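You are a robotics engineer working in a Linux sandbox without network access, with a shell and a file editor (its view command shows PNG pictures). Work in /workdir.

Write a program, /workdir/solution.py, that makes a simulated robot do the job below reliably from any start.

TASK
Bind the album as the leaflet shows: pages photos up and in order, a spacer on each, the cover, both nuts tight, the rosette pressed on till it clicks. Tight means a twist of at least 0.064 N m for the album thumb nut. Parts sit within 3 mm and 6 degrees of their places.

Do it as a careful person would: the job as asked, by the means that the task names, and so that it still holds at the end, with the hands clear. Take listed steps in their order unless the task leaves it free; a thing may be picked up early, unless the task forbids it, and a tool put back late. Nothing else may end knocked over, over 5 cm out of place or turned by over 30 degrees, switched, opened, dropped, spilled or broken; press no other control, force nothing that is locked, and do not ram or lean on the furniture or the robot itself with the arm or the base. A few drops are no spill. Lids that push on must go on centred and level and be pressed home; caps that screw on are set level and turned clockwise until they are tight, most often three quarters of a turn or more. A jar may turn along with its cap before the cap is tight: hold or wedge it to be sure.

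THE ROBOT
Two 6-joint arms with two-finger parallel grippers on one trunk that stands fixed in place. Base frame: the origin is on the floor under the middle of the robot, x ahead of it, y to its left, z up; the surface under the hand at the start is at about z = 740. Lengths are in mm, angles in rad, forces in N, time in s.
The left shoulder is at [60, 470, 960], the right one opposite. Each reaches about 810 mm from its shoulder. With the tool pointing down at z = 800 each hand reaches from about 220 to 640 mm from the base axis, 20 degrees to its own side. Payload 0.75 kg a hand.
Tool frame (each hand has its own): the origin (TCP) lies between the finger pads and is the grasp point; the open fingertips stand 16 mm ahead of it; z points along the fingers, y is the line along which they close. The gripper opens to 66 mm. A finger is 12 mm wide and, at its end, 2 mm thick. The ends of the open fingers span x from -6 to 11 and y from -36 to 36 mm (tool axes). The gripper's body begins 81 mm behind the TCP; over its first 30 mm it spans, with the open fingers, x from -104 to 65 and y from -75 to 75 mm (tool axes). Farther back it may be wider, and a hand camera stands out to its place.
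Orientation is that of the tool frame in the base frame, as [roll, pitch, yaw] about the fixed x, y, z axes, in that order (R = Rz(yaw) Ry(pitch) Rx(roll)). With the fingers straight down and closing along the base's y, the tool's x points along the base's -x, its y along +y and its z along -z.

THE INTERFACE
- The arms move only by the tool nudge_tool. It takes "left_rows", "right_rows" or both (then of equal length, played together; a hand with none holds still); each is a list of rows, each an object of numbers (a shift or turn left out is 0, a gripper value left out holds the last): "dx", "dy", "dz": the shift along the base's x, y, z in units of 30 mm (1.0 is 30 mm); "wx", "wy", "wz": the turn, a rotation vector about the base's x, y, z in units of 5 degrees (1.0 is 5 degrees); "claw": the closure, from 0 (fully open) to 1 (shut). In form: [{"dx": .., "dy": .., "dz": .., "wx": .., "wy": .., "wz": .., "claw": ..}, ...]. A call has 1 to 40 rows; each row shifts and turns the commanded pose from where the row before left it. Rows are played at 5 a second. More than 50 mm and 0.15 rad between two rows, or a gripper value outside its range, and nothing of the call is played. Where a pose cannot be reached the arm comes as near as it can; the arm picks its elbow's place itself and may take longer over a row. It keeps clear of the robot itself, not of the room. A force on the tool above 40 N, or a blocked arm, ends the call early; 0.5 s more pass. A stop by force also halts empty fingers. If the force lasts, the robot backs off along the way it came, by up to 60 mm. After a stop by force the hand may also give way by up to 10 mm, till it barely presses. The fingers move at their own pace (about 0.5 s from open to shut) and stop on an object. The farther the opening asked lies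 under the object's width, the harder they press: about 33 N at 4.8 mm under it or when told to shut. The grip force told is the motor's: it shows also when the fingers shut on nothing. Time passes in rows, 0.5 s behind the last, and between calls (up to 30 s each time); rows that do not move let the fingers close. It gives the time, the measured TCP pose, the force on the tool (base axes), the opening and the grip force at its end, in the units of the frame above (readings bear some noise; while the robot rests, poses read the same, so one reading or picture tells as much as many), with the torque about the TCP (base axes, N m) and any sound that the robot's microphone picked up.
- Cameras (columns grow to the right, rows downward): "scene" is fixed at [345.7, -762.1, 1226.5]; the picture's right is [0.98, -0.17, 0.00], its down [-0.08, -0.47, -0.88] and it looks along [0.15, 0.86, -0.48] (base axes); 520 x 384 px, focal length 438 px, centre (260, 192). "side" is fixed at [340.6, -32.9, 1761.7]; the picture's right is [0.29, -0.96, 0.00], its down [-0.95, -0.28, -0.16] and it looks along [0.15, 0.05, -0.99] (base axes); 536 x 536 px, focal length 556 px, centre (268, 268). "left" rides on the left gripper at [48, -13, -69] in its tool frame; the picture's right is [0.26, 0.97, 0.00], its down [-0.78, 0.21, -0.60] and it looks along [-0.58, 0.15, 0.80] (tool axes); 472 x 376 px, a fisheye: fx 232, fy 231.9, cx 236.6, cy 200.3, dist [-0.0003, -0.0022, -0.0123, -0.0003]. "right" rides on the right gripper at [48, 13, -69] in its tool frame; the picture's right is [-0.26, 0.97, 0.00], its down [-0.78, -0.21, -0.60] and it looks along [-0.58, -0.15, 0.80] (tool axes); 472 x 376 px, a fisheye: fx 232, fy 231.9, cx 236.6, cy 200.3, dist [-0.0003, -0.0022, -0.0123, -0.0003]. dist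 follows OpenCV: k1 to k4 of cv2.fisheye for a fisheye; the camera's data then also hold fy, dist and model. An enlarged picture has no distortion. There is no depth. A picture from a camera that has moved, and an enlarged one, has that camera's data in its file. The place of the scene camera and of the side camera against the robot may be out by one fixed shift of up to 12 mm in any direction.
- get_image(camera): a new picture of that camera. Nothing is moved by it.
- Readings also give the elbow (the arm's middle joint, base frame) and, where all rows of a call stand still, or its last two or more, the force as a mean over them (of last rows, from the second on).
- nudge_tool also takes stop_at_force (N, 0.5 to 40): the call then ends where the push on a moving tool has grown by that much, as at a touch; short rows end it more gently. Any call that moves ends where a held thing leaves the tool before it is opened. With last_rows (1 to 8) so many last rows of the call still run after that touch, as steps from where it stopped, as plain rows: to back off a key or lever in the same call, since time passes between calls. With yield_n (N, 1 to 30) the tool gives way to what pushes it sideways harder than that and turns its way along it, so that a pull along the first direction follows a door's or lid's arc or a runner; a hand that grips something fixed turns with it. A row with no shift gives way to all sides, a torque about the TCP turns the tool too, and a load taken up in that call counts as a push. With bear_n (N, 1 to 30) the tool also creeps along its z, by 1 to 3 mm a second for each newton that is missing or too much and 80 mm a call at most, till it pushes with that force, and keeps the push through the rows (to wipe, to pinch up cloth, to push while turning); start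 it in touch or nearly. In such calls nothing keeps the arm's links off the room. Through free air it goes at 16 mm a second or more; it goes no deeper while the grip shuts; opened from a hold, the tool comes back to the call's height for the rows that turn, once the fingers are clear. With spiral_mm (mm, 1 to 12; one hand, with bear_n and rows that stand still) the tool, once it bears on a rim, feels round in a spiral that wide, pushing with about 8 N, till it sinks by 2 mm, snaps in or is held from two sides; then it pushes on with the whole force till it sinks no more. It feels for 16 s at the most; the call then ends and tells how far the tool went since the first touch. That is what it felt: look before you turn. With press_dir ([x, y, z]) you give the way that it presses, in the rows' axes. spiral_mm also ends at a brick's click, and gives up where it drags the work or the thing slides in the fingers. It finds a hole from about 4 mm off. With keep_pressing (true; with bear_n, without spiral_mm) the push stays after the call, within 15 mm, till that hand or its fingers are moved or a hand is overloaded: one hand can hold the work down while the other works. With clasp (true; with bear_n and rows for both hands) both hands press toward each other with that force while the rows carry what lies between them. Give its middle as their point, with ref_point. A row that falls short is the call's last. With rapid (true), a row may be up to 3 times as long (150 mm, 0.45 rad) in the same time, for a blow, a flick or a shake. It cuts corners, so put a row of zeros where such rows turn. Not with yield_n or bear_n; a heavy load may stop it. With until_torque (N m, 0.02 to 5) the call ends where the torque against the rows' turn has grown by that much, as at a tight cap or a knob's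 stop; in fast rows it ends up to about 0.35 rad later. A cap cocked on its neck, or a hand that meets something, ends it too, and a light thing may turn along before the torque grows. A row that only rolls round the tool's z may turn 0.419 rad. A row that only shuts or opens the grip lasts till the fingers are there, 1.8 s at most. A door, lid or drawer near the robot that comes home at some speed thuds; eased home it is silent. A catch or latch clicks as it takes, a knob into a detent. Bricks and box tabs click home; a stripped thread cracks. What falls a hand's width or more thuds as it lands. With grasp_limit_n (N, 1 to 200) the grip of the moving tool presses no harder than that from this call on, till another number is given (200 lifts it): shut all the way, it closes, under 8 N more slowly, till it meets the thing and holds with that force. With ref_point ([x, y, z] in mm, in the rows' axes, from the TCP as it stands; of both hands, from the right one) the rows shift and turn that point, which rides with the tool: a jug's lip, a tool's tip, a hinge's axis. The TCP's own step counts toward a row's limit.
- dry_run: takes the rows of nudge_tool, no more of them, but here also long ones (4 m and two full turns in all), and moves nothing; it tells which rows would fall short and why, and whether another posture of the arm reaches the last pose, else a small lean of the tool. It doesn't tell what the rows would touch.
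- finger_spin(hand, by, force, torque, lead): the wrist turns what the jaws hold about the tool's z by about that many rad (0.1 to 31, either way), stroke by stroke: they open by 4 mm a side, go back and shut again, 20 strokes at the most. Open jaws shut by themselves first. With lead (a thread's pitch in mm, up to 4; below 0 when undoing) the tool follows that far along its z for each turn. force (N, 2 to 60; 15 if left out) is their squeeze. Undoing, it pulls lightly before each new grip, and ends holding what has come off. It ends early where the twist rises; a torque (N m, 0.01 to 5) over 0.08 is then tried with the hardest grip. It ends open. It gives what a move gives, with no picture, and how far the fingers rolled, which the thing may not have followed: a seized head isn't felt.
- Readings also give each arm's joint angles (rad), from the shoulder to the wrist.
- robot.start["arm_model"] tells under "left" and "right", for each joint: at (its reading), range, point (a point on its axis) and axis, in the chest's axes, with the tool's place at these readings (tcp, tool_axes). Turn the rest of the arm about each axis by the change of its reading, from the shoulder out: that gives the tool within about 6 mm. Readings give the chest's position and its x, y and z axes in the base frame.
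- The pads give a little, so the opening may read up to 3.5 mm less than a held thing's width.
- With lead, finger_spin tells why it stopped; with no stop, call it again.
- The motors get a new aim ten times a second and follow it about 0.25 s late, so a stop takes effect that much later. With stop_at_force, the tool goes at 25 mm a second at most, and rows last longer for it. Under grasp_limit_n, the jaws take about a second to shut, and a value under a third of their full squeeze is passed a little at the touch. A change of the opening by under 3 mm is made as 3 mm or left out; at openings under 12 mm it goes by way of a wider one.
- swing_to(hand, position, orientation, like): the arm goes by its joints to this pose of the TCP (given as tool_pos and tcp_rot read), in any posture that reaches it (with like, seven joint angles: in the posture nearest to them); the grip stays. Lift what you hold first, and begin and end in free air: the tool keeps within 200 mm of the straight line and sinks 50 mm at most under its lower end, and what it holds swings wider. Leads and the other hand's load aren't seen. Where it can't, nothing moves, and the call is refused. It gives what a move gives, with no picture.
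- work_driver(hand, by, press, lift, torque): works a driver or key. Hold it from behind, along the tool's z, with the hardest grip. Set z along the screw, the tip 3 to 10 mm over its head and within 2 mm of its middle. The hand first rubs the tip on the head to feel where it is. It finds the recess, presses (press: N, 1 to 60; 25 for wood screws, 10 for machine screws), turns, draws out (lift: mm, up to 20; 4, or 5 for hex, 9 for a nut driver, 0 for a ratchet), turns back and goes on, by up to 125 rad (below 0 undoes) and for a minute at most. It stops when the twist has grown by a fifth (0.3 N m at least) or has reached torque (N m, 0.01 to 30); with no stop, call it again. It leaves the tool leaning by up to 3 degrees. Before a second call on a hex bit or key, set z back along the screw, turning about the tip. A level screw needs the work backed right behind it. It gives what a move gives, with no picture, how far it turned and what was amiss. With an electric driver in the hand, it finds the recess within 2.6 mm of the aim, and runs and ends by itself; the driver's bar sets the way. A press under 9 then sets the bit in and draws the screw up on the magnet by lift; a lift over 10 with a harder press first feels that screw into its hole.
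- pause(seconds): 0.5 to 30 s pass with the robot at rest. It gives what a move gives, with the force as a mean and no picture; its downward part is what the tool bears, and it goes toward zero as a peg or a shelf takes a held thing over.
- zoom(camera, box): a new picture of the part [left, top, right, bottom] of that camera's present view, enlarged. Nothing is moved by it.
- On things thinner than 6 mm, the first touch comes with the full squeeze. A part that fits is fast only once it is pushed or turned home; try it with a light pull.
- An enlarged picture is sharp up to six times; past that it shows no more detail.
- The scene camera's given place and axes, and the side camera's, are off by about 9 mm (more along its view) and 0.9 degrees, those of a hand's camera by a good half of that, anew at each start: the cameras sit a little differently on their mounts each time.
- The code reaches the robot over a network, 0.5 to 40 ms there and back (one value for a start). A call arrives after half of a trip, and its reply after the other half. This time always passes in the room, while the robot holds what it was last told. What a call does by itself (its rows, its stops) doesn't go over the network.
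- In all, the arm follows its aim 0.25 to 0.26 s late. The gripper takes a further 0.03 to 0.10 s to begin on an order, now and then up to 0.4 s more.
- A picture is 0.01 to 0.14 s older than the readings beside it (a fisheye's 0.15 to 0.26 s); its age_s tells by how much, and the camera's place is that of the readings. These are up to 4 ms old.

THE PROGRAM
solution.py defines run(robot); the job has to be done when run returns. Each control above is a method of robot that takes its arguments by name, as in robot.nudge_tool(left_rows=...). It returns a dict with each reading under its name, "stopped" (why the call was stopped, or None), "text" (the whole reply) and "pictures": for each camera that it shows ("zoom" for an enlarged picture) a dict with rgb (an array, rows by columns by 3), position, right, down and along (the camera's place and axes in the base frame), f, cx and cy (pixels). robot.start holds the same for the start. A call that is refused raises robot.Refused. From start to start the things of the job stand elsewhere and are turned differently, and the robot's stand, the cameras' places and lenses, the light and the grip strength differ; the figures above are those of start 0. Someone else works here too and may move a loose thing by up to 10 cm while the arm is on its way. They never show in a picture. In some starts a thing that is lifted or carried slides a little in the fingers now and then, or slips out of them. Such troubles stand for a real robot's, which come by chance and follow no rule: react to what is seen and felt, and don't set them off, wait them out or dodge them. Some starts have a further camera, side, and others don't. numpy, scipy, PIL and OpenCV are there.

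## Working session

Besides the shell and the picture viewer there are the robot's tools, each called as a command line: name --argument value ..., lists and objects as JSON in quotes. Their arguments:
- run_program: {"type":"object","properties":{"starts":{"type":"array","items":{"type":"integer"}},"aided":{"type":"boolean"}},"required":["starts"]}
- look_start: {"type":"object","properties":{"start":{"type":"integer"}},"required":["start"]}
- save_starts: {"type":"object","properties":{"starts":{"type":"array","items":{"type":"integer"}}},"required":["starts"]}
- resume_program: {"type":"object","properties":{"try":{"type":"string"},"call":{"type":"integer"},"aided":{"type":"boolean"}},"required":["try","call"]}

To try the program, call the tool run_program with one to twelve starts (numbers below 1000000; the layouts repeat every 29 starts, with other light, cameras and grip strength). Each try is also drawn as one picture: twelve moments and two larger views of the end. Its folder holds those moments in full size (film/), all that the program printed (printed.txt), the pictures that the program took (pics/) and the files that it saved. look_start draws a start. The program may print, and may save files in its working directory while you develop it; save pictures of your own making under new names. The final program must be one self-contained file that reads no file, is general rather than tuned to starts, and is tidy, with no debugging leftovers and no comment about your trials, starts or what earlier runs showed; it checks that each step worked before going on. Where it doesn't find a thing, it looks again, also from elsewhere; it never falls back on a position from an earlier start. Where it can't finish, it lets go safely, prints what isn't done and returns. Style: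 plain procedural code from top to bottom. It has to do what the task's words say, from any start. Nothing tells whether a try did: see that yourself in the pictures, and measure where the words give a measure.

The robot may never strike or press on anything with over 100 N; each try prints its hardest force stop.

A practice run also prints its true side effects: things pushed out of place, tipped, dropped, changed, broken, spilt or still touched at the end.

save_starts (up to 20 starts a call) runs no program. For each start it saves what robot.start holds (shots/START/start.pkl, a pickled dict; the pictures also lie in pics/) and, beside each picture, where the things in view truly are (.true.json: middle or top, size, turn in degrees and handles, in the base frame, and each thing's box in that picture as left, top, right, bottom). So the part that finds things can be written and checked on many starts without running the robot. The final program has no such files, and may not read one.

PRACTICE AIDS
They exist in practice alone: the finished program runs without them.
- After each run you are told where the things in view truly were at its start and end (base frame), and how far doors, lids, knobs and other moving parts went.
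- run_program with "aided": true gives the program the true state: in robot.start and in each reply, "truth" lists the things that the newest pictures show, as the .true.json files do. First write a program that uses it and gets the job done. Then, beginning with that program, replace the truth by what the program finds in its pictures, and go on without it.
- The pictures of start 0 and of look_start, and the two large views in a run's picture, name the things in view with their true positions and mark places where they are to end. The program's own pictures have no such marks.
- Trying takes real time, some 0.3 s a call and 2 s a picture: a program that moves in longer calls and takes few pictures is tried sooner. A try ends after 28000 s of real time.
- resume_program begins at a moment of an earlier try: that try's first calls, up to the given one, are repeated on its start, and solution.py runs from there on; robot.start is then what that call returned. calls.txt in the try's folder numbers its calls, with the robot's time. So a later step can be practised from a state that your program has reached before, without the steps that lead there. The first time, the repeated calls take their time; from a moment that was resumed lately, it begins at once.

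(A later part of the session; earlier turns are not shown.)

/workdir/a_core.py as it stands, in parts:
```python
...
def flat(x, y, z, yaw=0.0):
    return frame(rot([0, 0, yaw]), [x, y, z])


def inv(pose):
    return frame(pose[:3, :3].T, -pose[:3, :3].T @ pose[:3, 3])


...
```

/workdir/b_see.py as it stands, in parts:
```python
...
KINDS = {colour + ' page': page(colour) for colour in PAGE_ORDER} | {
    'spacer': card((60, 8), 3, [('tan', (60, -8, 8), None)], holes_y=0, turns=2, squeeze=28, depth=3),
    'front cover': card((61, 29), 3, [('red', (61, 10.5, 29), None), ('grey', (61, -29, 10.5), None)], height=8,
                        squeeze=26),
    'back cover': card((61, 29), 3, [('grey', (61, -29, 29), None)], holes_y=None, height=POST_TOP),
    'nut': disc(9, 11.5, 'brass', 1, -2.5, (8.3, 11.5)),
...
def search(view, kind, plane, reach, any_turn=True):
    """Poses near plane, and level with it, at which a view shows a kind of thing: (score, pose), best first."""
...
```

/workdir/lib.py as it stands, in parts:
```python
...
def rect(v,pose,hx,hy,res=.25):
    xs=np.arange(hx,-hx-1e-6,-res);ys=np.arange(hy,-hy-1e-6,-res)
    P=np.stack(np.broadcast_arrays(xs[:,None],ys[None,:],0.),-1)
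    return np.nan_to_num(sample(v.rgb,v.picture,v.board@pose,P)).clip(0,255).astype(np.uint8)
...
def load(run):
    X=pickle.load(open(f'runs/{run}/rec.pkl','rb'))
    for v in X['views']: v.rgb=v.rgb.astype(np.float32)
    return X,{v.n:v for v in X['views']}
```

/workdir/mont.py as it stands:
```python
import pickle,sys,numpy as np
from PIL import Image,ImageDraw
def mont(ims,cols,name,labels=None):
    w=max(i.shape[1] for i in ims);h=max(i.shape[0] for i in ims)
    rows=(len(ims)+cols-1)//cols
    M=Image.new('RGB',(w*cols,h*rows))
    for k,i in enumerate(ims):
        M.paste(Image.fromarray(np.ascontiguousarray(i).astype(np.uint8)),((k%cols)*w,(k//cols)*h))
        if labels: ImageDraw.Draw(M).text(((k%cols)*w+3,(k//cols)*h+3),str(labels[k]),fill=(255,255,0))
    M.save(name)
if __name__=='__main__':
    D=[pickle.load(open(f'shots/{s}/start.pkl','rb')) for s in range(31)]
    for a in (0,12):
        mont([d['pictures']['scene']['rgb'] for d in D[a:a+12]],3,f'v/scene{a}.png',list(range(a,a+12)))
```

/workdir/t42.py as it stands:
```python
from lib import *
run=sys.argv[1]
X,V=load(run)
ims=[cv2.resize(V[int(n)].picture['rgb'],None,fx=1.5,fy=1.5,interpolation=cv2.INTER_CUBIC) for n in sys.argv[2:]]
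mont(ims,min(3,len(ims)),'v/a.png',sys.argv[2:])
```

```bash
cd /workdir && for r in runs/033_* runs/034_*; do echo == $r; grep -E "^board|^rim|locate|NOLOCK" $r/printed.txt | head -12 | cut -c1-170; done 2>/dev/null | head -220
```

```text
== runs/033_start1
board right 655 0.18975819473861577 [-568.26  -59.96 -746.25   -0.     -0.      0.04   -0.      0.     -0.     -0.05    0.01   -0.      0.97   -0.01   14.53]
rim [0.77 1.65 3.59]
board left 611 0.2039425498955107 [-568.73  -45.4  -747.37   -0.     -0.     -0.02    0.      0.     -0.01   -0.05   -0.01    0.      0.86    0.01   14.66]
  locate left 433 0.84 0.17 [ 0.2 -4.5 -1.6  7.2 -0.7  1.8]
rim [1.37 2.88 5.08]
== runs/033_start11
board right 525 0.18204069149538782 [-552.51  -86.52 -747.12    0.      0.     -0.06    0.     -0.     -0.01    0.03   -0.03    0.01    0.91    0.01   14.65]
rim [0.81 1.56 2.6 ]
board left 566 0.17603634876956184 [-563.33 -102.25 -747.66   -0.     -0.      0.01    0.     -0.     -0.01   -0.02   -0.02    0.01    0.84   -0.     14.7 ]
  locate left 501 0.93 0.12 [-0.2 -3.6 -1.8  3.8 -1.6  1.5]
rim [0.69 1.63 2.9 ]
  locate right 132 0.89 0.12 [ 1.6 -4.2  0.7 -6.4  3.1 -3. ]
  locate right 150 0.89 0.11 [ 1.3  4.4 -0.8 10.9 -1.7  0.9]
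== runs/033_start13
board right 559 0.1859244799263517 [-557.48   32.94 -744.71   -0.      0.      0.02   -0.     -0.      0.01    0.      0.02   -0.01    1.11   -0.     14.33]
  locate right 339 0.74 0.24 [  1.3   7.4  -1.5 -12.6   2.5  -0.1]
rim [2.39 4.45 6.8 ]
board left 613 0.19623624929024192 [-562.83   51.2  -745.57    0.     -0.     -0.02   -0.      0.      0.     -0.06    0.02   -0.01    1.02    0.01   14.43]
rim [1.05 2.31 4.02]
  NOLOCK left
== runs/033_start16
board right 329 0.2220517122188615 [-603.59   -2.28 -746.73    0.      0.     -0.02    0.     -0.     -0.      0.04   -0.02    0.01    0.95    0.01   14.6 ]
rim [1.3  2.79 4.6 ]
board left 338 0.30084076229700446 [-608.35   -9.   -747.36   -0.      0.      0.05    0.     -0.     -0.01    0.04   -0.06    0.02    0.89   -0.02   14.67]
rim [3.41 5.5  7.41]
  locate left 195 0.81 0.17 [  7.1   2.3   0.4 -10.3  -7.3  -6.2]
  locate left 358 0.9 0.13 [ 3.3  0.5  5.2 -3.9 -6.1  0.8]
  locate left 460 0.93 0.11 [-3.  -0.5 -5.   3.6  7.9 -0.5]
== runs/033_start27
board right 507 0.16995284356198728 [-543.54  -38.73 -746.68    0.      0.     -0.07   -0.      0.     -0.      0.07   -0.02    0.01    0.97    0.01   14.61]
rim [1.18 2.06 3.42]
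board left 608 0.2205280303454534 [-565.25  -45.36 -747.02    0.     -0.     -0.02    0.      0.     -0.     -0.04   -0.01    0.      0.9     0.     14.62]
  locate left 475 0.94 0.14 [-0.2 -4.4 -1.7  7.7 -2.4  1.1]
rim [1.45 3.15 4.92]
  locate left 295 0.95 0.08 [  0.6  -4.2   0.9 -11.9  -1.3   3.1]
== runs/033_start3
board right 573 0.15944526092893815 [-551.68    5.09 -746.21    0.      0.     -0.04   -0.      0.     -0.      0.     -0.      0.      0.98   -0.     14.53]
  locate right 417 0.85 0.16 [ 1.3  4.1 -0.5 -6.6  4.9  1.1]
rim [2.07 3.45 6.01]
board left 647 0.23301263322873922 [-553.62   -6.99 -745.67    0.     -0.      0.02    0.     -0.01   -0.     -0.01    0.     -0.      1.02    0.     14.45]
  locate left 394 0.82 0.17 [-1.7 -3.2 -3.7  8.1 -9.3  1. ]
rim [1.42 3.77 7.89]
  locate left 223 0.82 0.2 [ 6.3  2.3  1.  -6.5 -3.8 -1.6]
  NOLOCK left
  NOLOCK left
  NOLOCK right
  NOLOCK left
  locate left 437 0.8 0.17 [10.9 -0.6 -0.3 -0.1 -5.8 -1. ]
== runs/033_start6
board right 548 0.1745637557394275 [-561.5   -54.71 -746.72    0.      0.      0.      0.     -0.     -0.01    0.02   -0.02    0.01    0.94    0.01   14.6 ]
rim [1.22 2.19 3.62]
board left 521 0.1664637973971992 [-549.2   -50.34 -744.98   -0.      0.      0.02   -0.     -0.      0.      0.03    0.      0.      1.09   -0.     14.37]
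rim [1.27 2.96 5.  ]
== runs/033_start8
board right 598 0.17222359323928535 [-570.43 -111.17 -745.56   -0.     -0.      0.06   -0.      0.      0.     -0.07    0.02   -0.01    1.02   -0.01   14.42]
rim [0.78 1.52 2.66]
board left 522 0.18245949556812016 [-544.18 -100.11 -744.24   -0.      0.      0.02    0.     -0.01   -0.      0.06    0.01   -0.      1.15   -0.01   14.28]
  locate left 475 0.88 0.14 [ -3.6  -3.9  -5.9   7.6 -19.   -0.9]
rim [1.04 3.03 6.17]
  locate left 340 0.88 0.14 [ 4.7  1.5  0.5 -3.1 -3.3 -1.3]
  locate right 191 0.8 0.18 [ 1.6 -0.8  3.7  2.2  1.9 -4.4]
== runs/034_start12
board right 498 0.1678705991571595 [-555.02  -99.78 -745.94    0.      0.     -0.01   -0.     -0.     -0.      0.01   -0.      0.      1.01    0.     14.49]
rim [1.44 3.04 6.91]
board left 508 0.1932120920145811 [-564.04  -89.14 -746.23    0.     -0.     -0.03    0.     -0.     -0.01   -0.01   -0.     -0.      0.97    0.     14.53]
  locate left 465 0.93 0.13 [-0.3 -4.6 -2.8  6.6 -3.8  2.5]
rim [1.95 3.33 4.68]
  locate right 226 0.85 0.13 [ 3.2 -2.7 -1.1 -4.  -3.4 -4.4]
== runs/034_start19
board right 613 0.18370049720049053 [-558.2    -8.24 -745.84    0.      0.      0.     -0.     -0.      0.      0.01   -0.      0.      1.02    0.     14.48]
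rim [1.71 2.97 4.78]
board left 526 0.21755213747663524 [-556.28  -17.55 -747.49   -0.      0.      0.06    0.     -0.     -0.01    0.01   -0.04    0.01    0.87   -0.01   14.69]
rim [1.08 2.88 5.63]
  locate left 360 0.9 0.13 [ 6.  -9.7 -6.3 -9.1 14.  -3.1]
  locate left 329 0.9 0.09 [-1.8  1.4  3.7  4.8  1.7 -0.6]
  locate left 228 0.96 0.09 [ 5.2 -2.5 -0.2 -3.3 -5.4  3.5]
  locate right 357 0.92 0.1 [-3.6  4.8 -0.2  7.  10.9  1.9]
   shut [ 7. -5.  0.] 9.4  locate right 322 0.96 0.09 [-3.8  2.3  0.7  7.7  6.9  3.2]
  locate left 261 0.93 0.08 [ -1.5  -5.1   2.2 -15.    2.4   0.6]
== runs/034_start23
board right 765 0.21746641409485318 [-564.83  -13.66 -744.69   -0.     -0.      0.07   -0.      0.      0.01   -0.07    0.06   -0.01    1.1    -0.01   14.32]
rim [1.26 2.42 3.58]
board left 625 0.2708595910754402 [-558.65   21.7  -743.87    0.     -0.     -0.09   -0.     -0.01    0.     -0.03    0.08   -0.01    1.15    0.01   14.22]
  locate left 435 0.86 0.16 [ -2.1   0.2  -5.1   3.2 -11.9  -1.4]
rim [1.48 3.26 6.83]
  locate left 178 0.64 0.31 [ -1.7   8.3   5.4   5.2 -12.4   4. ]
  locate left 186 0.86 0.14 [-8.5  5.5  0.1  0.1  3.5  0. ]
== runs/034_start32
board right 559 0.16318085305706137 [-552.55    3.64 -746.28    0.      0.     -0.04   -0.      0.     -0.      0.     -0.      0.      0.98   -0.     14.54]
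  locate right 415 0.86 0.14 [ 1.8  5.1 -0.4 -8.1  5.8  0.8]
rim [2.32 3.66 6.61]
board left 605 0.20524740922767631 [-557.09   -6.76 -747.26   -0.     -0.      0.03    0.      0.     -0.01   -0.03   -0.01    0.      0.88    0.     14.66]
rim [1.18 3.2  5.28]
  locate left 273 0.88 0.12 [ 6.1  1.9  0.8 -5.7 -4.6 -0.9]
== runs/034_start35
board right 598 0.16584585752949957 [-561.99  -57.49 -746.79    0.      0.      0.      0.     -0.     -0.01    0.02   -0.02    0.01    0.94    0.01   14.61]
rim [1.22 2.2  4.23]
board left 529 0.1888403880122856 [-548.56  -47.16 -744.85   -0.      0.      0.02    0.     -0.01    0.      0.04    0.     -0.      1.1    -0.01   14.35]
  locate left 487 0.93 0.14 [-1.3 -4.4 -3.3  8.5 -8.6 -0.9]
rim [1.5  3.61 5.62]
  NOLOCK left
  NOLOCK left
  locate left 295 0.87 0.15 [-1.6  5.8  0.9  2.1 -0.3  0.5]
  locate right 392 0.84 0.15 [-2.9  4.9 -0.1 -0.6  2.6 -1.5]
== runs/034_start37
board right 613 0.16885683049977254 [-570.84 -112.07 -745.64   -0.     -0.      0.06   -0.      0.      0.     -0.07    0.02   -0.01    1.01   -0.01   14.44]
rim [0.98 1.75 2.85]
board left 582 0.17178020489158893 [-550.98 -102.43 -745.83   -0.      0.      0.03    0.     -0.     -0.      0.04   -0.01    0.01    1.02   -0.01   14.48]
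rim [0.98 2.55 3.97]
  locate left 379 0.89 0.13 [ 4.3  1.1  0.8 -3.7 -0.9 -1.7]
== runs/034_start4
board right 549 0.18159099967537884 [-562.8   -56.45 -747.71    0.     -0.      0.      0.      0.01   -0.     -0.01   -0.02    0.01    0.85    0.     14.71]
rim [0.94 1.96 3.49]
board left 584 0.37956885581510846 [-541.29  -79.06 -742.69    0.     -0.      0.03    0.     -0.03   -0.01    0.01    0.02   -0.01    1.23   -0.     14.12]
  locate left 508 0.93 0.13 [-11.8   6.  -15.6  -0.3 -55.1  -7.8]
rim [ 1.3   2.71 10.11]
  NOLOCK left
  locate left 445 0.96 0.1 [ 7.5 -9.2 -0.8 -2.9 14.6 -3.2]
  locate left 230 0.92 0.09 [ -3.1  -2.4   1.1 -10.2   4.1  -2.5]
  locate right 204 0.91 0.11 [  3.5   1.1   1.7   4.5 -10.    3.6]
== runs/034_start42
board right 650 0.18684145348041098 [-555.85   35.13 -744.34   -0.      0.      0.03   -0.     -0.      0.01    0.01    0.02   -0.01    1.14   -0.     14.29]
  locate right 519 0.9 0.14 [ 0.4  3.9 -1.3 -7.3 -0.2  0.6]
rim [1.13 2.32 4.11]
board left 619 0.25566094124837 [-556.81   51.27 -744.05    0.     -0.     -0.04   -0.     -0.01    0.     -0.04    0.05   -0.01    1.15    0.01   14.24]
  locate left 439 0.88 0.17 [ -2.3   0.9  -4.9   1.1 -13.   -2.4]
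rim [0.97 2.63 6.19]
== runs/034_start45
board right 328 0.24209279444736845 [-604.87   -4.42 -747.04    0.      0.     -0.03    0.     -0.     -0.      0.04   -0.03    0.01    0.93    0.01   14.64]
  locate right 341 0.86 0.14 [  0.2   5.9   0.  -12.    2.6  -1.4]
rim [2.1  6.05 8.63]
board left 287 0.30331164889585693 [-607.54  -11.29 -747.27   -0.      0.      0.05    0.     -0.01   -0.01    0.04   -0.06    0.02    0.89   -0.02   14.66]
rim [3.72 6.01 8.28]
  locate left 202 0.87 0.12 [ 8.6  2.9  0.9 -9.5 -7.9 -6.5]
  NOLOCK left
== runs/034_start5
board right 361 0.24359868768907234 [-605.66  -19.26 -744.37   -0.     -0.      0.04   -0.     -0.      0.01   -0.      0.03   -0.01    1.15   -0.01   14.3 ]
  locate right 419 0.88 0.14 [-1.2  4.7 -0.1 -8.4 -3.2 -0.2]
rim [1.08 2.04 4.24]
board left 347 0.33302025079998526 [-616.94    2.91 -746.12    0.     -0.     -0.03   -0.      0.      0.     -0.08    0.01   -0.01    0.97    0.01   14.5 ]
rim [2.72 5.26 7.65]
  locate left 380 0.91 0.14 [ 0.5  4.1 -0.3  9.3 -2.7  0.9]
== runs/034_start7
board right 592 0.18798277207858405 [-551.19  -38.97 -746.35    0.     -0.     -0.04    0.      0.     -0.     -0.     -0.      0.      0.97    0.     14.54]
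rim [1.09 2.   3.29]
board left 505 0.16484986693956688 [-552.59  -63.68 -747.1    -0.      0.      0.06   -0.     -0.     -0.01    0.04   -0.03    0.02    0.92   -0.01   14.65]
rim [1.14 2.99 5.78]
  locate left 240 0.78 0.18 [-14.8   0.9   3.6  -0.7  -2.8   3.1]
  NOLOCK left
  NOLOCK left
  NOLOCK left
  NOLOCK left
  NOLOCK left
  NOLOCK left
  NOLOCK left
== runs/034_start9
board right 546 0.16874893359568924 [-556.32  -43.27 -747.15    0.      0.     -0.03    0.      0.     -0.      0.01   -0.02    0.01    0.9     0.01   14.65]
rim [0.96 1.8  2.68]
board left 548 0.1985838354694541 [-545.43  -40.72 -744.05    0.      0.      0.01    0.     -0.01    0.      0.06    0.01   -0.      1.17   -0.01   14.26]
  locate left 395 0.86 0.16 [-1.2 -6.3 -3.4 12.  -8.  -0.1]
rim [2.02 5.33 8.66]
  locate left 362 0.89 0.14 [ 2.3  2.9  1.6 11.7 -8.   2.6]
```

```bash
cd /workdir; head -c 3500 runs/034_start32/printed.txt | cut -c1-160; python3 -c "
from lib import *
X,V=load('034_start32')
print([(n,v.arm,v.tip[:3,3].round()) for n,v in V.items() if n<100])
"
```

```text
mount right [-4.14 -0.26  3.7   0.   -0.01  0.  ] 85 92 0.07897428712510267
board right 559 0.16318085305706137 [-552.55    3.64 -746.28    0.      0.     -0.04   -0.      0.     -0.      0.     -0.      0.      0.98   -0.     14.54]
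  locate right 415 0.86 0.14 [ 1.8  5.1 -0.4 -8.1  5.8  0.8]
rim [2.32 3.66 6.61]
mount left [-1.27 -3.53 -4.04  0.   -0.01  0.  ] 92 92 0.058771280940535825
board left 605 0.20524740922767631 [-557.09   -6.76 -747.26   -0.     -0.      0.03    0.      0.     -0.01   -0.03   -0.01    0.      0.88    0.     14.66]
rim [1.18 3.2  5.28]
  locate left 273 0.88 0.12 [ 6.1  1.9  0.8 -5.7 -4.6 -0.9]
  found red page False 1.0 [ 71.8 245.1   8.6] [-0.  0.]
  found cream page False 1.0 [-81.  156.2   9.3] [-0.  1.]
  found green page False 1.0 [-80.8 334.6   8.3] [0. 0.]
  found pink page False 1.0 [ 72.8 155.7   8.5] [0. 1.]
  found blue page False 1.0 [-81.7 245.5  10.7] [-0.  1.]
  found back cover False 0.98 [-53.9  -2.4  -2.1] [-1.  1.]
  found spacer False 0.97 [ -79.1 -149.6    7.4] [-1.  2.]
  found spacer False 0.97 [ -80.5 -197.3    8. ] [0. 3.]
  found spacer False 0.98 [ -80.4 -245.5    7.7] [0. 3.]
  found spacer False 0.97 [ -80.5 -294.2    7. ] [0. 3.]
  found spacer False 0.99 [ -80.2 -343.1    6.7] [1. 3.]
  found front cover False 1.0 [  74.8 -155.     6. ] [-1.  1.]
  found nut False 1.0 [  37.4 -346.6    1.6] [0. 1.]
  found rosette False 1.0 [ 137.5 -245.6    1.8] [-0.  1.]
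  found nut True 0.95 [-70.2 320.2  21.3] [0. 4.]
  sight back cover 1.0 [-1.   2.5 -0.   9.5 -1.3  8.6]
CHECKPOINT prepare call 98 real 201
  plan red page 0.5 left (36, -12, 0) -0.0 None
  sight red page 0.96 [ 3.3  0.1 -1.5 -7.3  9.1  1.4]
  pick red page [ 0.6 -0.1  0.6 -0.2 -4.8 -0.5] [-0.4 -0.4 -0.4  1.7 -0.2 -2. ] 55.1
  hold 0.96 [ 0.2 -0.  -0.5  2.3  2.3 -5.9] 55.1
  above [ 0.7  1.   6.4 -2.4 -2.1  3.7]
  hold 0.96 [-0.1 -0.  -0.1 -0.4 -5.8  0.8] 55.1
  hold 0.94 [ 0.1 -0.1  0.2  2.2  2.7 -0.5] 55.1
  in [-1.5  0.2 -7.4  9.2  8.4 -6. ]
  hold 0.91 [0.1 0.  0.2 3.7 4.9 1.8] 55.1
  down [25.1  1.4] [-0.9  1.  24.6  8.1  7.9  3.3]
  release [ 0.   0.2  5.4 -2.3  3.9  2.6]
  posts 0.76 0.23 [[39.8, 19.8], [-39.8, 20.0]]
  seated 0.97 [0.9 0.7] [-0.5 -0.5  0.8 -4.4 -3.8  0.1]
CHECKPOINT stack_up red page call 119 real 268
  plan spacer 1.8 right (36, -12, 0) -1.0 None
  sight spacer 0.93 [-1.  -0.3 -0.3 10.1 -5.7  9.9]
  pick spacer [ 0.2  0.3  1.   5.7 -9.   5.2] [-0.3 -0.8  0.4  6.  -5.3 -1.1] 15.0
  hold 0.93 [  0.9   0.2   0.    3.  -17.4   6.3] 15.0
  above [-0.2 -0.9  6.7 -1.7  4.9 -3.6]
  hold 0.91 [ -0.4  -0.   -0.3   2.4 -10.1  -1.3] 15.0
  hold 0.93 [ 0.6 -0.1  0.7  2.8 15.6 -2.1] 15.0
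  in [-0.8  0.2 -6.3 -2.  14.4 -0.7]
  hold 0.94 [-0.  -0.   0.3  2.4  3.4 -0.8] 15.0
  down [23.8  0.9] [-0.7 -0.4 23.3 -3.4 11.6 -3.3]
  release [ 0.4 -0.1  5.2 -1.4  1.2 -4.8]
  posts 0.89 0.72 [[39.6, 19.8], [-39.4, 20.4]]
  seated 0.91 [0.4 0.4] [ 0.1  0.2  0.4  0.1 -1.9 -4.6]
CHECKPOINT stack_up spacer call 144 real 357
  plan cream page 0.4 left (36, 0, 0) -0.0 None
  sight cream page 0.99 [ 1.1 -1.1 -2.1 -3.4 -0.5  2.1]
  pick cream page [-0.9  0.4 -0.1 15.7 13.9 12.3] [-0.9  0.7 -0.2 16.6 14.4 12.2] 55.1
  INJECTED DROP cream page [-80. 154.  63.]
  LOOK FOR cream page [-78. 154.  62.]
  found cream page False 1.0 [-79.7 154.8   7.6] [0. 1.]
  posts 0.89 0.23 [[39.8, 20.0], [-38.4, 20.4]]
  NOT SEEN [(np.float64(0.91), array([7.5, 0.7])), (np.float64(0.77), array([28.2,  2.8]))]
  plan cream page 0.4 left (36, 0, 0) 0.0 
[(6, 'right', array([-137., -109.,  181.])), (18, 'left', array([-138.,  101.,  185.])), (25, 'left', array([-177.,  260.,  161.])), (28, 'left', array([-15., 236., 159.])), (33, 'right', array([-171.,  -53.,  162.])), (36, 'right', array([-175., -293.,  159.])), (39, 'right', array([ -17., -281.,  157.])), (42, 'right', array([-276., -122.,  159.])), (45, 'right', array([-257., -341.,  158.])), (50, 'left', array([-256.,  118.,  161.])), (55, 'right', array([-55., -61., 157.])), (60, 'left', array([-211.,  300.,  151.])), (63, 'left', array([-51., 279., 151.])), (68, 'right', array([-210.,  -10.,  152.])), (71, 'right', array([-210., -252.,  149.])), (74, 'right', array([ -50., -240.,  148.])), (77, 'right', array([-310.,  -81.,  150.])), (80, 'right', array([-291., -300.,  149.])), (85, 'left', array([-291.,  160.,  150.])), (90, 'right', array([-90., -21., 148.])), (95, 'left', array([-176.,  260.,  131.])), (98, 'left', array([-64.,   6.,  58.]))]
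```

```bash
cd /workdir && python3 t42.py 034_start32 36 45 80 && cat > t58.py <<'E'
from lib import *
X,V=load('034_start32')
ims=[]
for n in (36,45,71,80):
    v=V[n]
    T=[t for t in X['rec'][n-1][2]['truth'] if 'nut' in t['name']]
    print(n,[(t['name'],t['centre']) for t in T], v.locked)
    k=KINDS['nut']
    res=search(v,k,flat(*inv(v.board)[:2,3],0),330)
    print([(round(s,2),p[:2,3].round()) for s,p in res])
    ims.append(rect(v,flat(-228,-427,5.5),40,40,.25))
mont(ims,4,'v/b.png',list('abcd'))
E
python3 t58.py
```

```text
36 [('album thumb nut', [598.0, -347.0, 752.0]), ('album thumb nut', [332.0, -427.0, 746.0])] True
[(np.float32(0.76), array([  37., -347.]))]
45 [('album thumb nut', [598.0, -347.0, 752.0]), ('album thumb nut', [332.0, -427.0, 746.0])] True
[(np.float32(0.42), array([-229., -424.]))]
71 [('album thumb nut', [598.0, -347.0, 752.0]), ('album thumb nut', [332.0, -427.0, 746.0])] True
[(np.float32(0.53), array([  35., -346.]))]
80 [('album thumb nut', [598.0, -347.0, 752.0]), ('album thumb nut', [332.0, -427.0, 746.0])] True
[(np.float32(0.72), array([-228., -423.]))]
```

View /workdir/v/a.png

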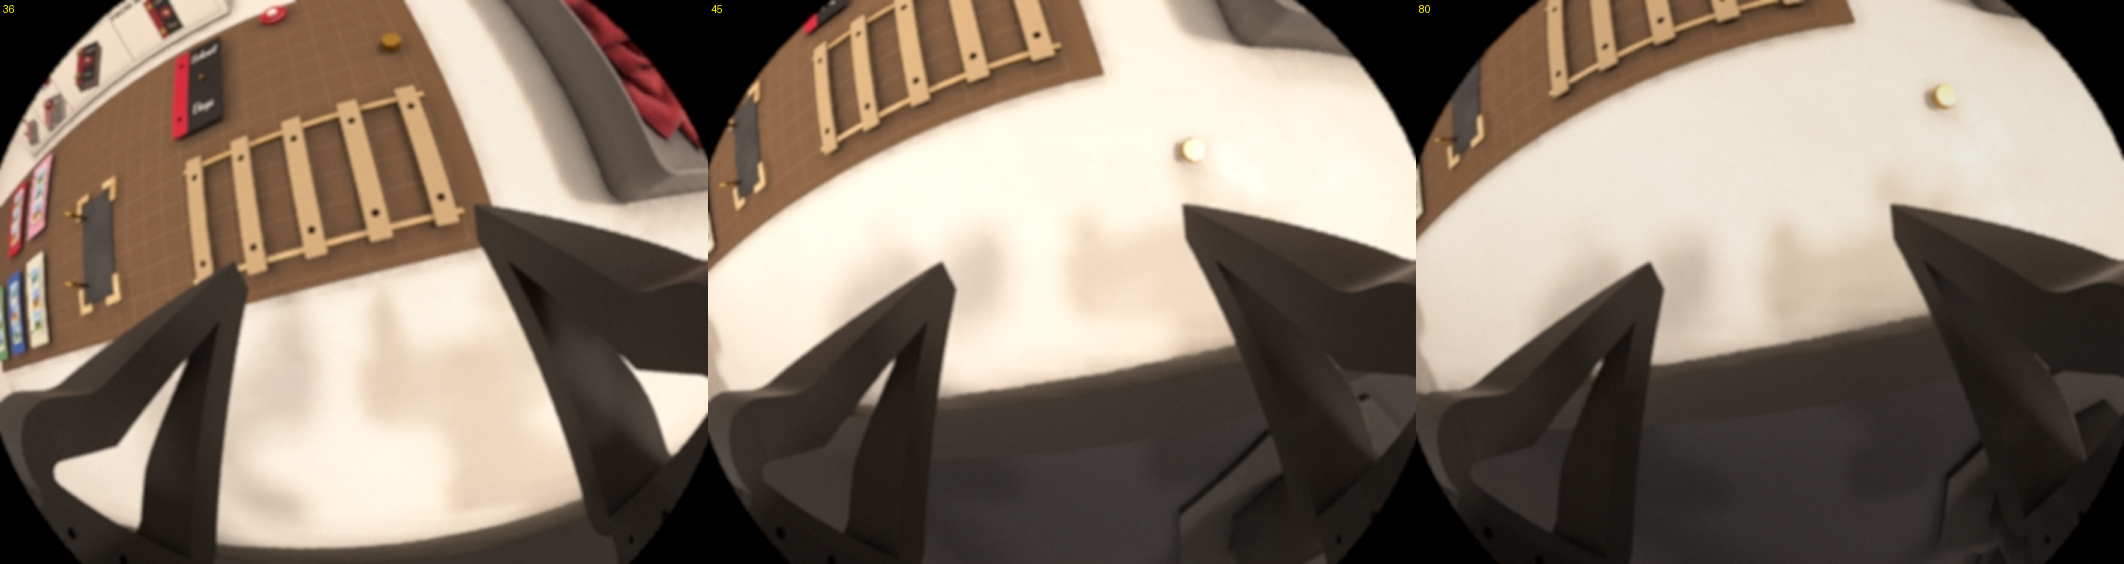

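View /workdir/v/b.png

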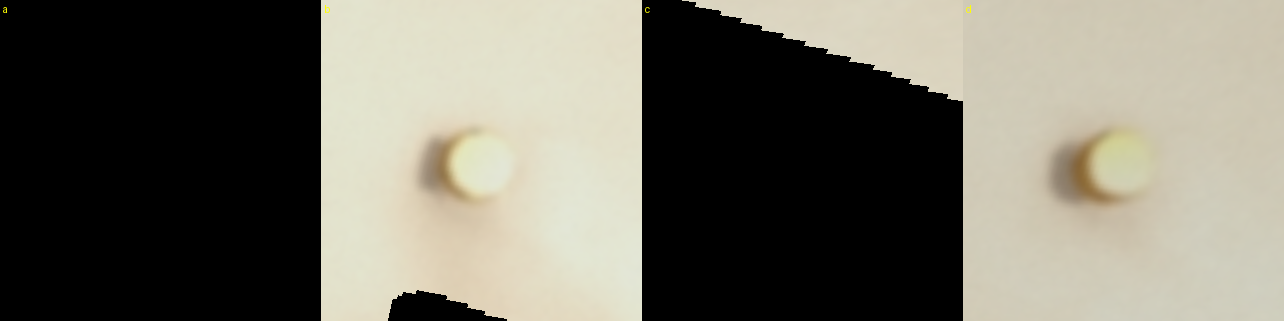

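```bash
cd /workdir && grep -n "nut" runs/034_start23/printed.txt | tail -32 | cut -c1-170; python3 -c "
from lib import *
X,V=load('034_start23')
print([(n,v.arm,v.tip[:3,3].round()) for n,v in V.items()][-25:])
"
```

```text
245:  sight nut 0.5 [ 0.7  1.  -5.3 -2.2  4.5 -0. ]
246:  LOOK FOR nut [ -36. -232.   31.]
247:  found nut False 1.0 [ -36.4 -235.1   -0.3] [0. 1.]
248:  plan nut 6.3 right (39, np.float64(0.0), 0) 0.0 None
249:  sight nut 0.72 [-0.8  3.9 -6.6 -2.5  4.6 -0. ]
250:  sight nut 0.72 [-3.2  3.7  4.2 -1.1  6.5 -0. ]
251:  sight nut 0.68 [-2.8  4.1  1.4  2.4  3.5  0. ]
252:  sight nut 0.52 [-1.   0.4 -2.4 -4.2  2.8 -0. ]
253:  LOOK FOR nut [ -34. -235.   29.]
254:  found nut False 1.0 [ -36.6 -234.2    0.3] [0. 1.]
255:  plan nut 6.3 right (39, np.float64(0.0), 0) 0.0 None
256:  sight nut 0.65 [-1.7  3.8 -4.1  2.   3.6  0. ]
257:  sight nut 0.57 [-2.9  3.9  1.   1.3  0.   0. ]
258:  sight nut 0.55 [-2.1 -1.5  2.7  0.1 10.1 -0. ]
259:  sight nut 0.48 [-1.3 -1.5 -1.2  2.   1.7 -0. ]
260:  LOOK FOR nut [ -35. -235.   28.]
261:  found nut False 0.98 [ -36.7 -234.     0.1] [0. 1.]
262:  plan nut 6.3 right (39, np.float64(0.0), 0) 0.0 None
263:  sight nut 0.6 [-1.2  3.5 -4.4  1.4  4.8  0. ]
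264:  sight nut 0.52 [-0.6 -0.3 -3.2 -6.6  8.4 -0. ]
265:  sight nut 0.5 [-0.5 -0.4 -3.2 -7.2  3.1 -0. ]
266:  sight nut 0.45 [-1.1 -0.9  1.1 -5.9  9.7 -0. ]
267:  LOOK FOR nut [ -35. -235.   29.]
268:  found nut False 0.95 [ -38.2 -231.4   -0.9] [-0.  0.]
269:  plan nut 6.3 right (39, np.float64(0.0), 0) -0.0 None
270:  sight nut 0.68 [-0.3  0.2 -1.  -1.8  4.7 -0. ]
271:  sight nut 0.62 [-1.5  0.2  4.  -4.2  4.7 -0. ]
272:  sight nut 0.6 [-0.4  0.4 -0.7 -1.8  1.8 -0. ]
273:  sight nut 0.57 [ 1.5 -2.9 -6.3  0.4  7.  -0. ]
274:  LOOK FOR nut [ -38. -231.   29.]
275:Stopped: the nut could not be picked up
276:Not done: nut, nut, rosette
[(453, 'right', array([ -35., -231.,  141.])), (456, 'right', array([ -36., -232.,   31.])), (460, 'right', array([ -36., -232.,   89.])), (463, 'right', array([ -36., -232.,  140.])), (468, 'left', array([-173.,  258.,  161.])), (471, 'left', array([-12., 238., 160.])), (476, 'right', array([-176.,  -46.,  159.])), (479, 'right', array([ -34., -235.,   29.])), (483, 'right', array([ -33., -236.,   91.])), (486, 'right', array([ -33., -236.,  140.])), (491, 'left', array([-172.,  259.,  161.])), (494, 'left', array([-12., 239., 160.])), (499, 'right', array([-176.,  -47.,  157.])), (502, 'right', array([ -35., -235.,   28.])), (506, 'right', array([ -36., -235.,   89.])), (509, 'right', array([ -35., -235.,  140.])), (514, 'left', array([-172.,  259.,  162.])), (517, 'left', array([-12., 237., 160.])), (522, 'right', array([-176.,  -46.,  159.])), (525, 'right', array([ -35., -235.,   29.])), (529, 'right', array([ -34., -235.,   90.])), (532, 'right', array([ -34., -235.,  140.])), (535, 'right', array([ -38., -231.,   29.])), (539, 'right', array([ -37., -231.,   90.])), (542, 'right', array([ -36., -231.,  140.]))]
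```

```bash
cd /workdir && cat > t59.py <<'E'
from lib import *
X,V=load('034_start23')
ims=[]
for n in (456,460,463,476,479,535):
    v=V[n]
    ims.append(rect(v,flat(-36,-234,11),32,32,.2))
print([t for t in X['rec'][455][2]['truth'] if 'nut' in t['name']])
mont(ims,6,'v/b.png',list('abcdef'))
E
python3 t59.py; grep -n "INJECTED\|left the tool\|slip" runs/034_*/printed.txt | grep -v INJ | cut -c1-220
```

```text
[{'name': 'album thumb nut', 'centre': [519.0, -233.0, 755.0], 'size': [18.0, 18.0, 12.0], 'yaw': 90.0, 'tilt': 90, 'foot_top_z': [743.0, 767.0]}, {'name': 'album thumb nut', 'centre': [574.0, -347.0, 752.0], 'size': [18.0, 18.0, 12.0], 'yaw': -153.0, 'tilt': 0, 'foot_top_z': [746.0, 757.0]}]
runs/034_start19/printed.txt:324:   [call 637 nudge_tool] stopped in row 37 (left hand): the held thing left the tool; the commanded pose is now the measured one
runs/034_start23/printed.txt:41:   [call 76 nudge_tool] stopped in row 2 (left hand): the held thing left the tool; the commanded pose is now the measured one
runs/034_start23/printed.txt:45:   [call 83 nudge_tool] stopped in row 2 (left hand): the held thing left the tool; the commanded pose is now the measured one
runs/034_start23/printed.txt:210:   [call 378 nudge_tool] stopped in row 19 (right hand): the held thing left the tool; the commanded pose is now the measured one
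runs/034_start35/printed.txt:46:   [call 86 nudge_tool] stopped in row 16 (left hand): the held thing left the tool; the commanded pose is now the measured one
runs/034_start45/printed.txt:161:   [call 283 nudge_tool] stopped in row 16 (left hand): the held thing left the tool; the commanded pose is now the measured one
runs/034_start9/printed.txt:95:   [call 179 nudge_tool] stopped in row 1 (left hand): the held thing left the tool; the commanded pose is now the measured one
runs/034_start9/printed.txt:325:   [call 604 nudge_tool] stopped in row 17 (right hand): the held thing left the tool; the commanded pose is now the measured one
```

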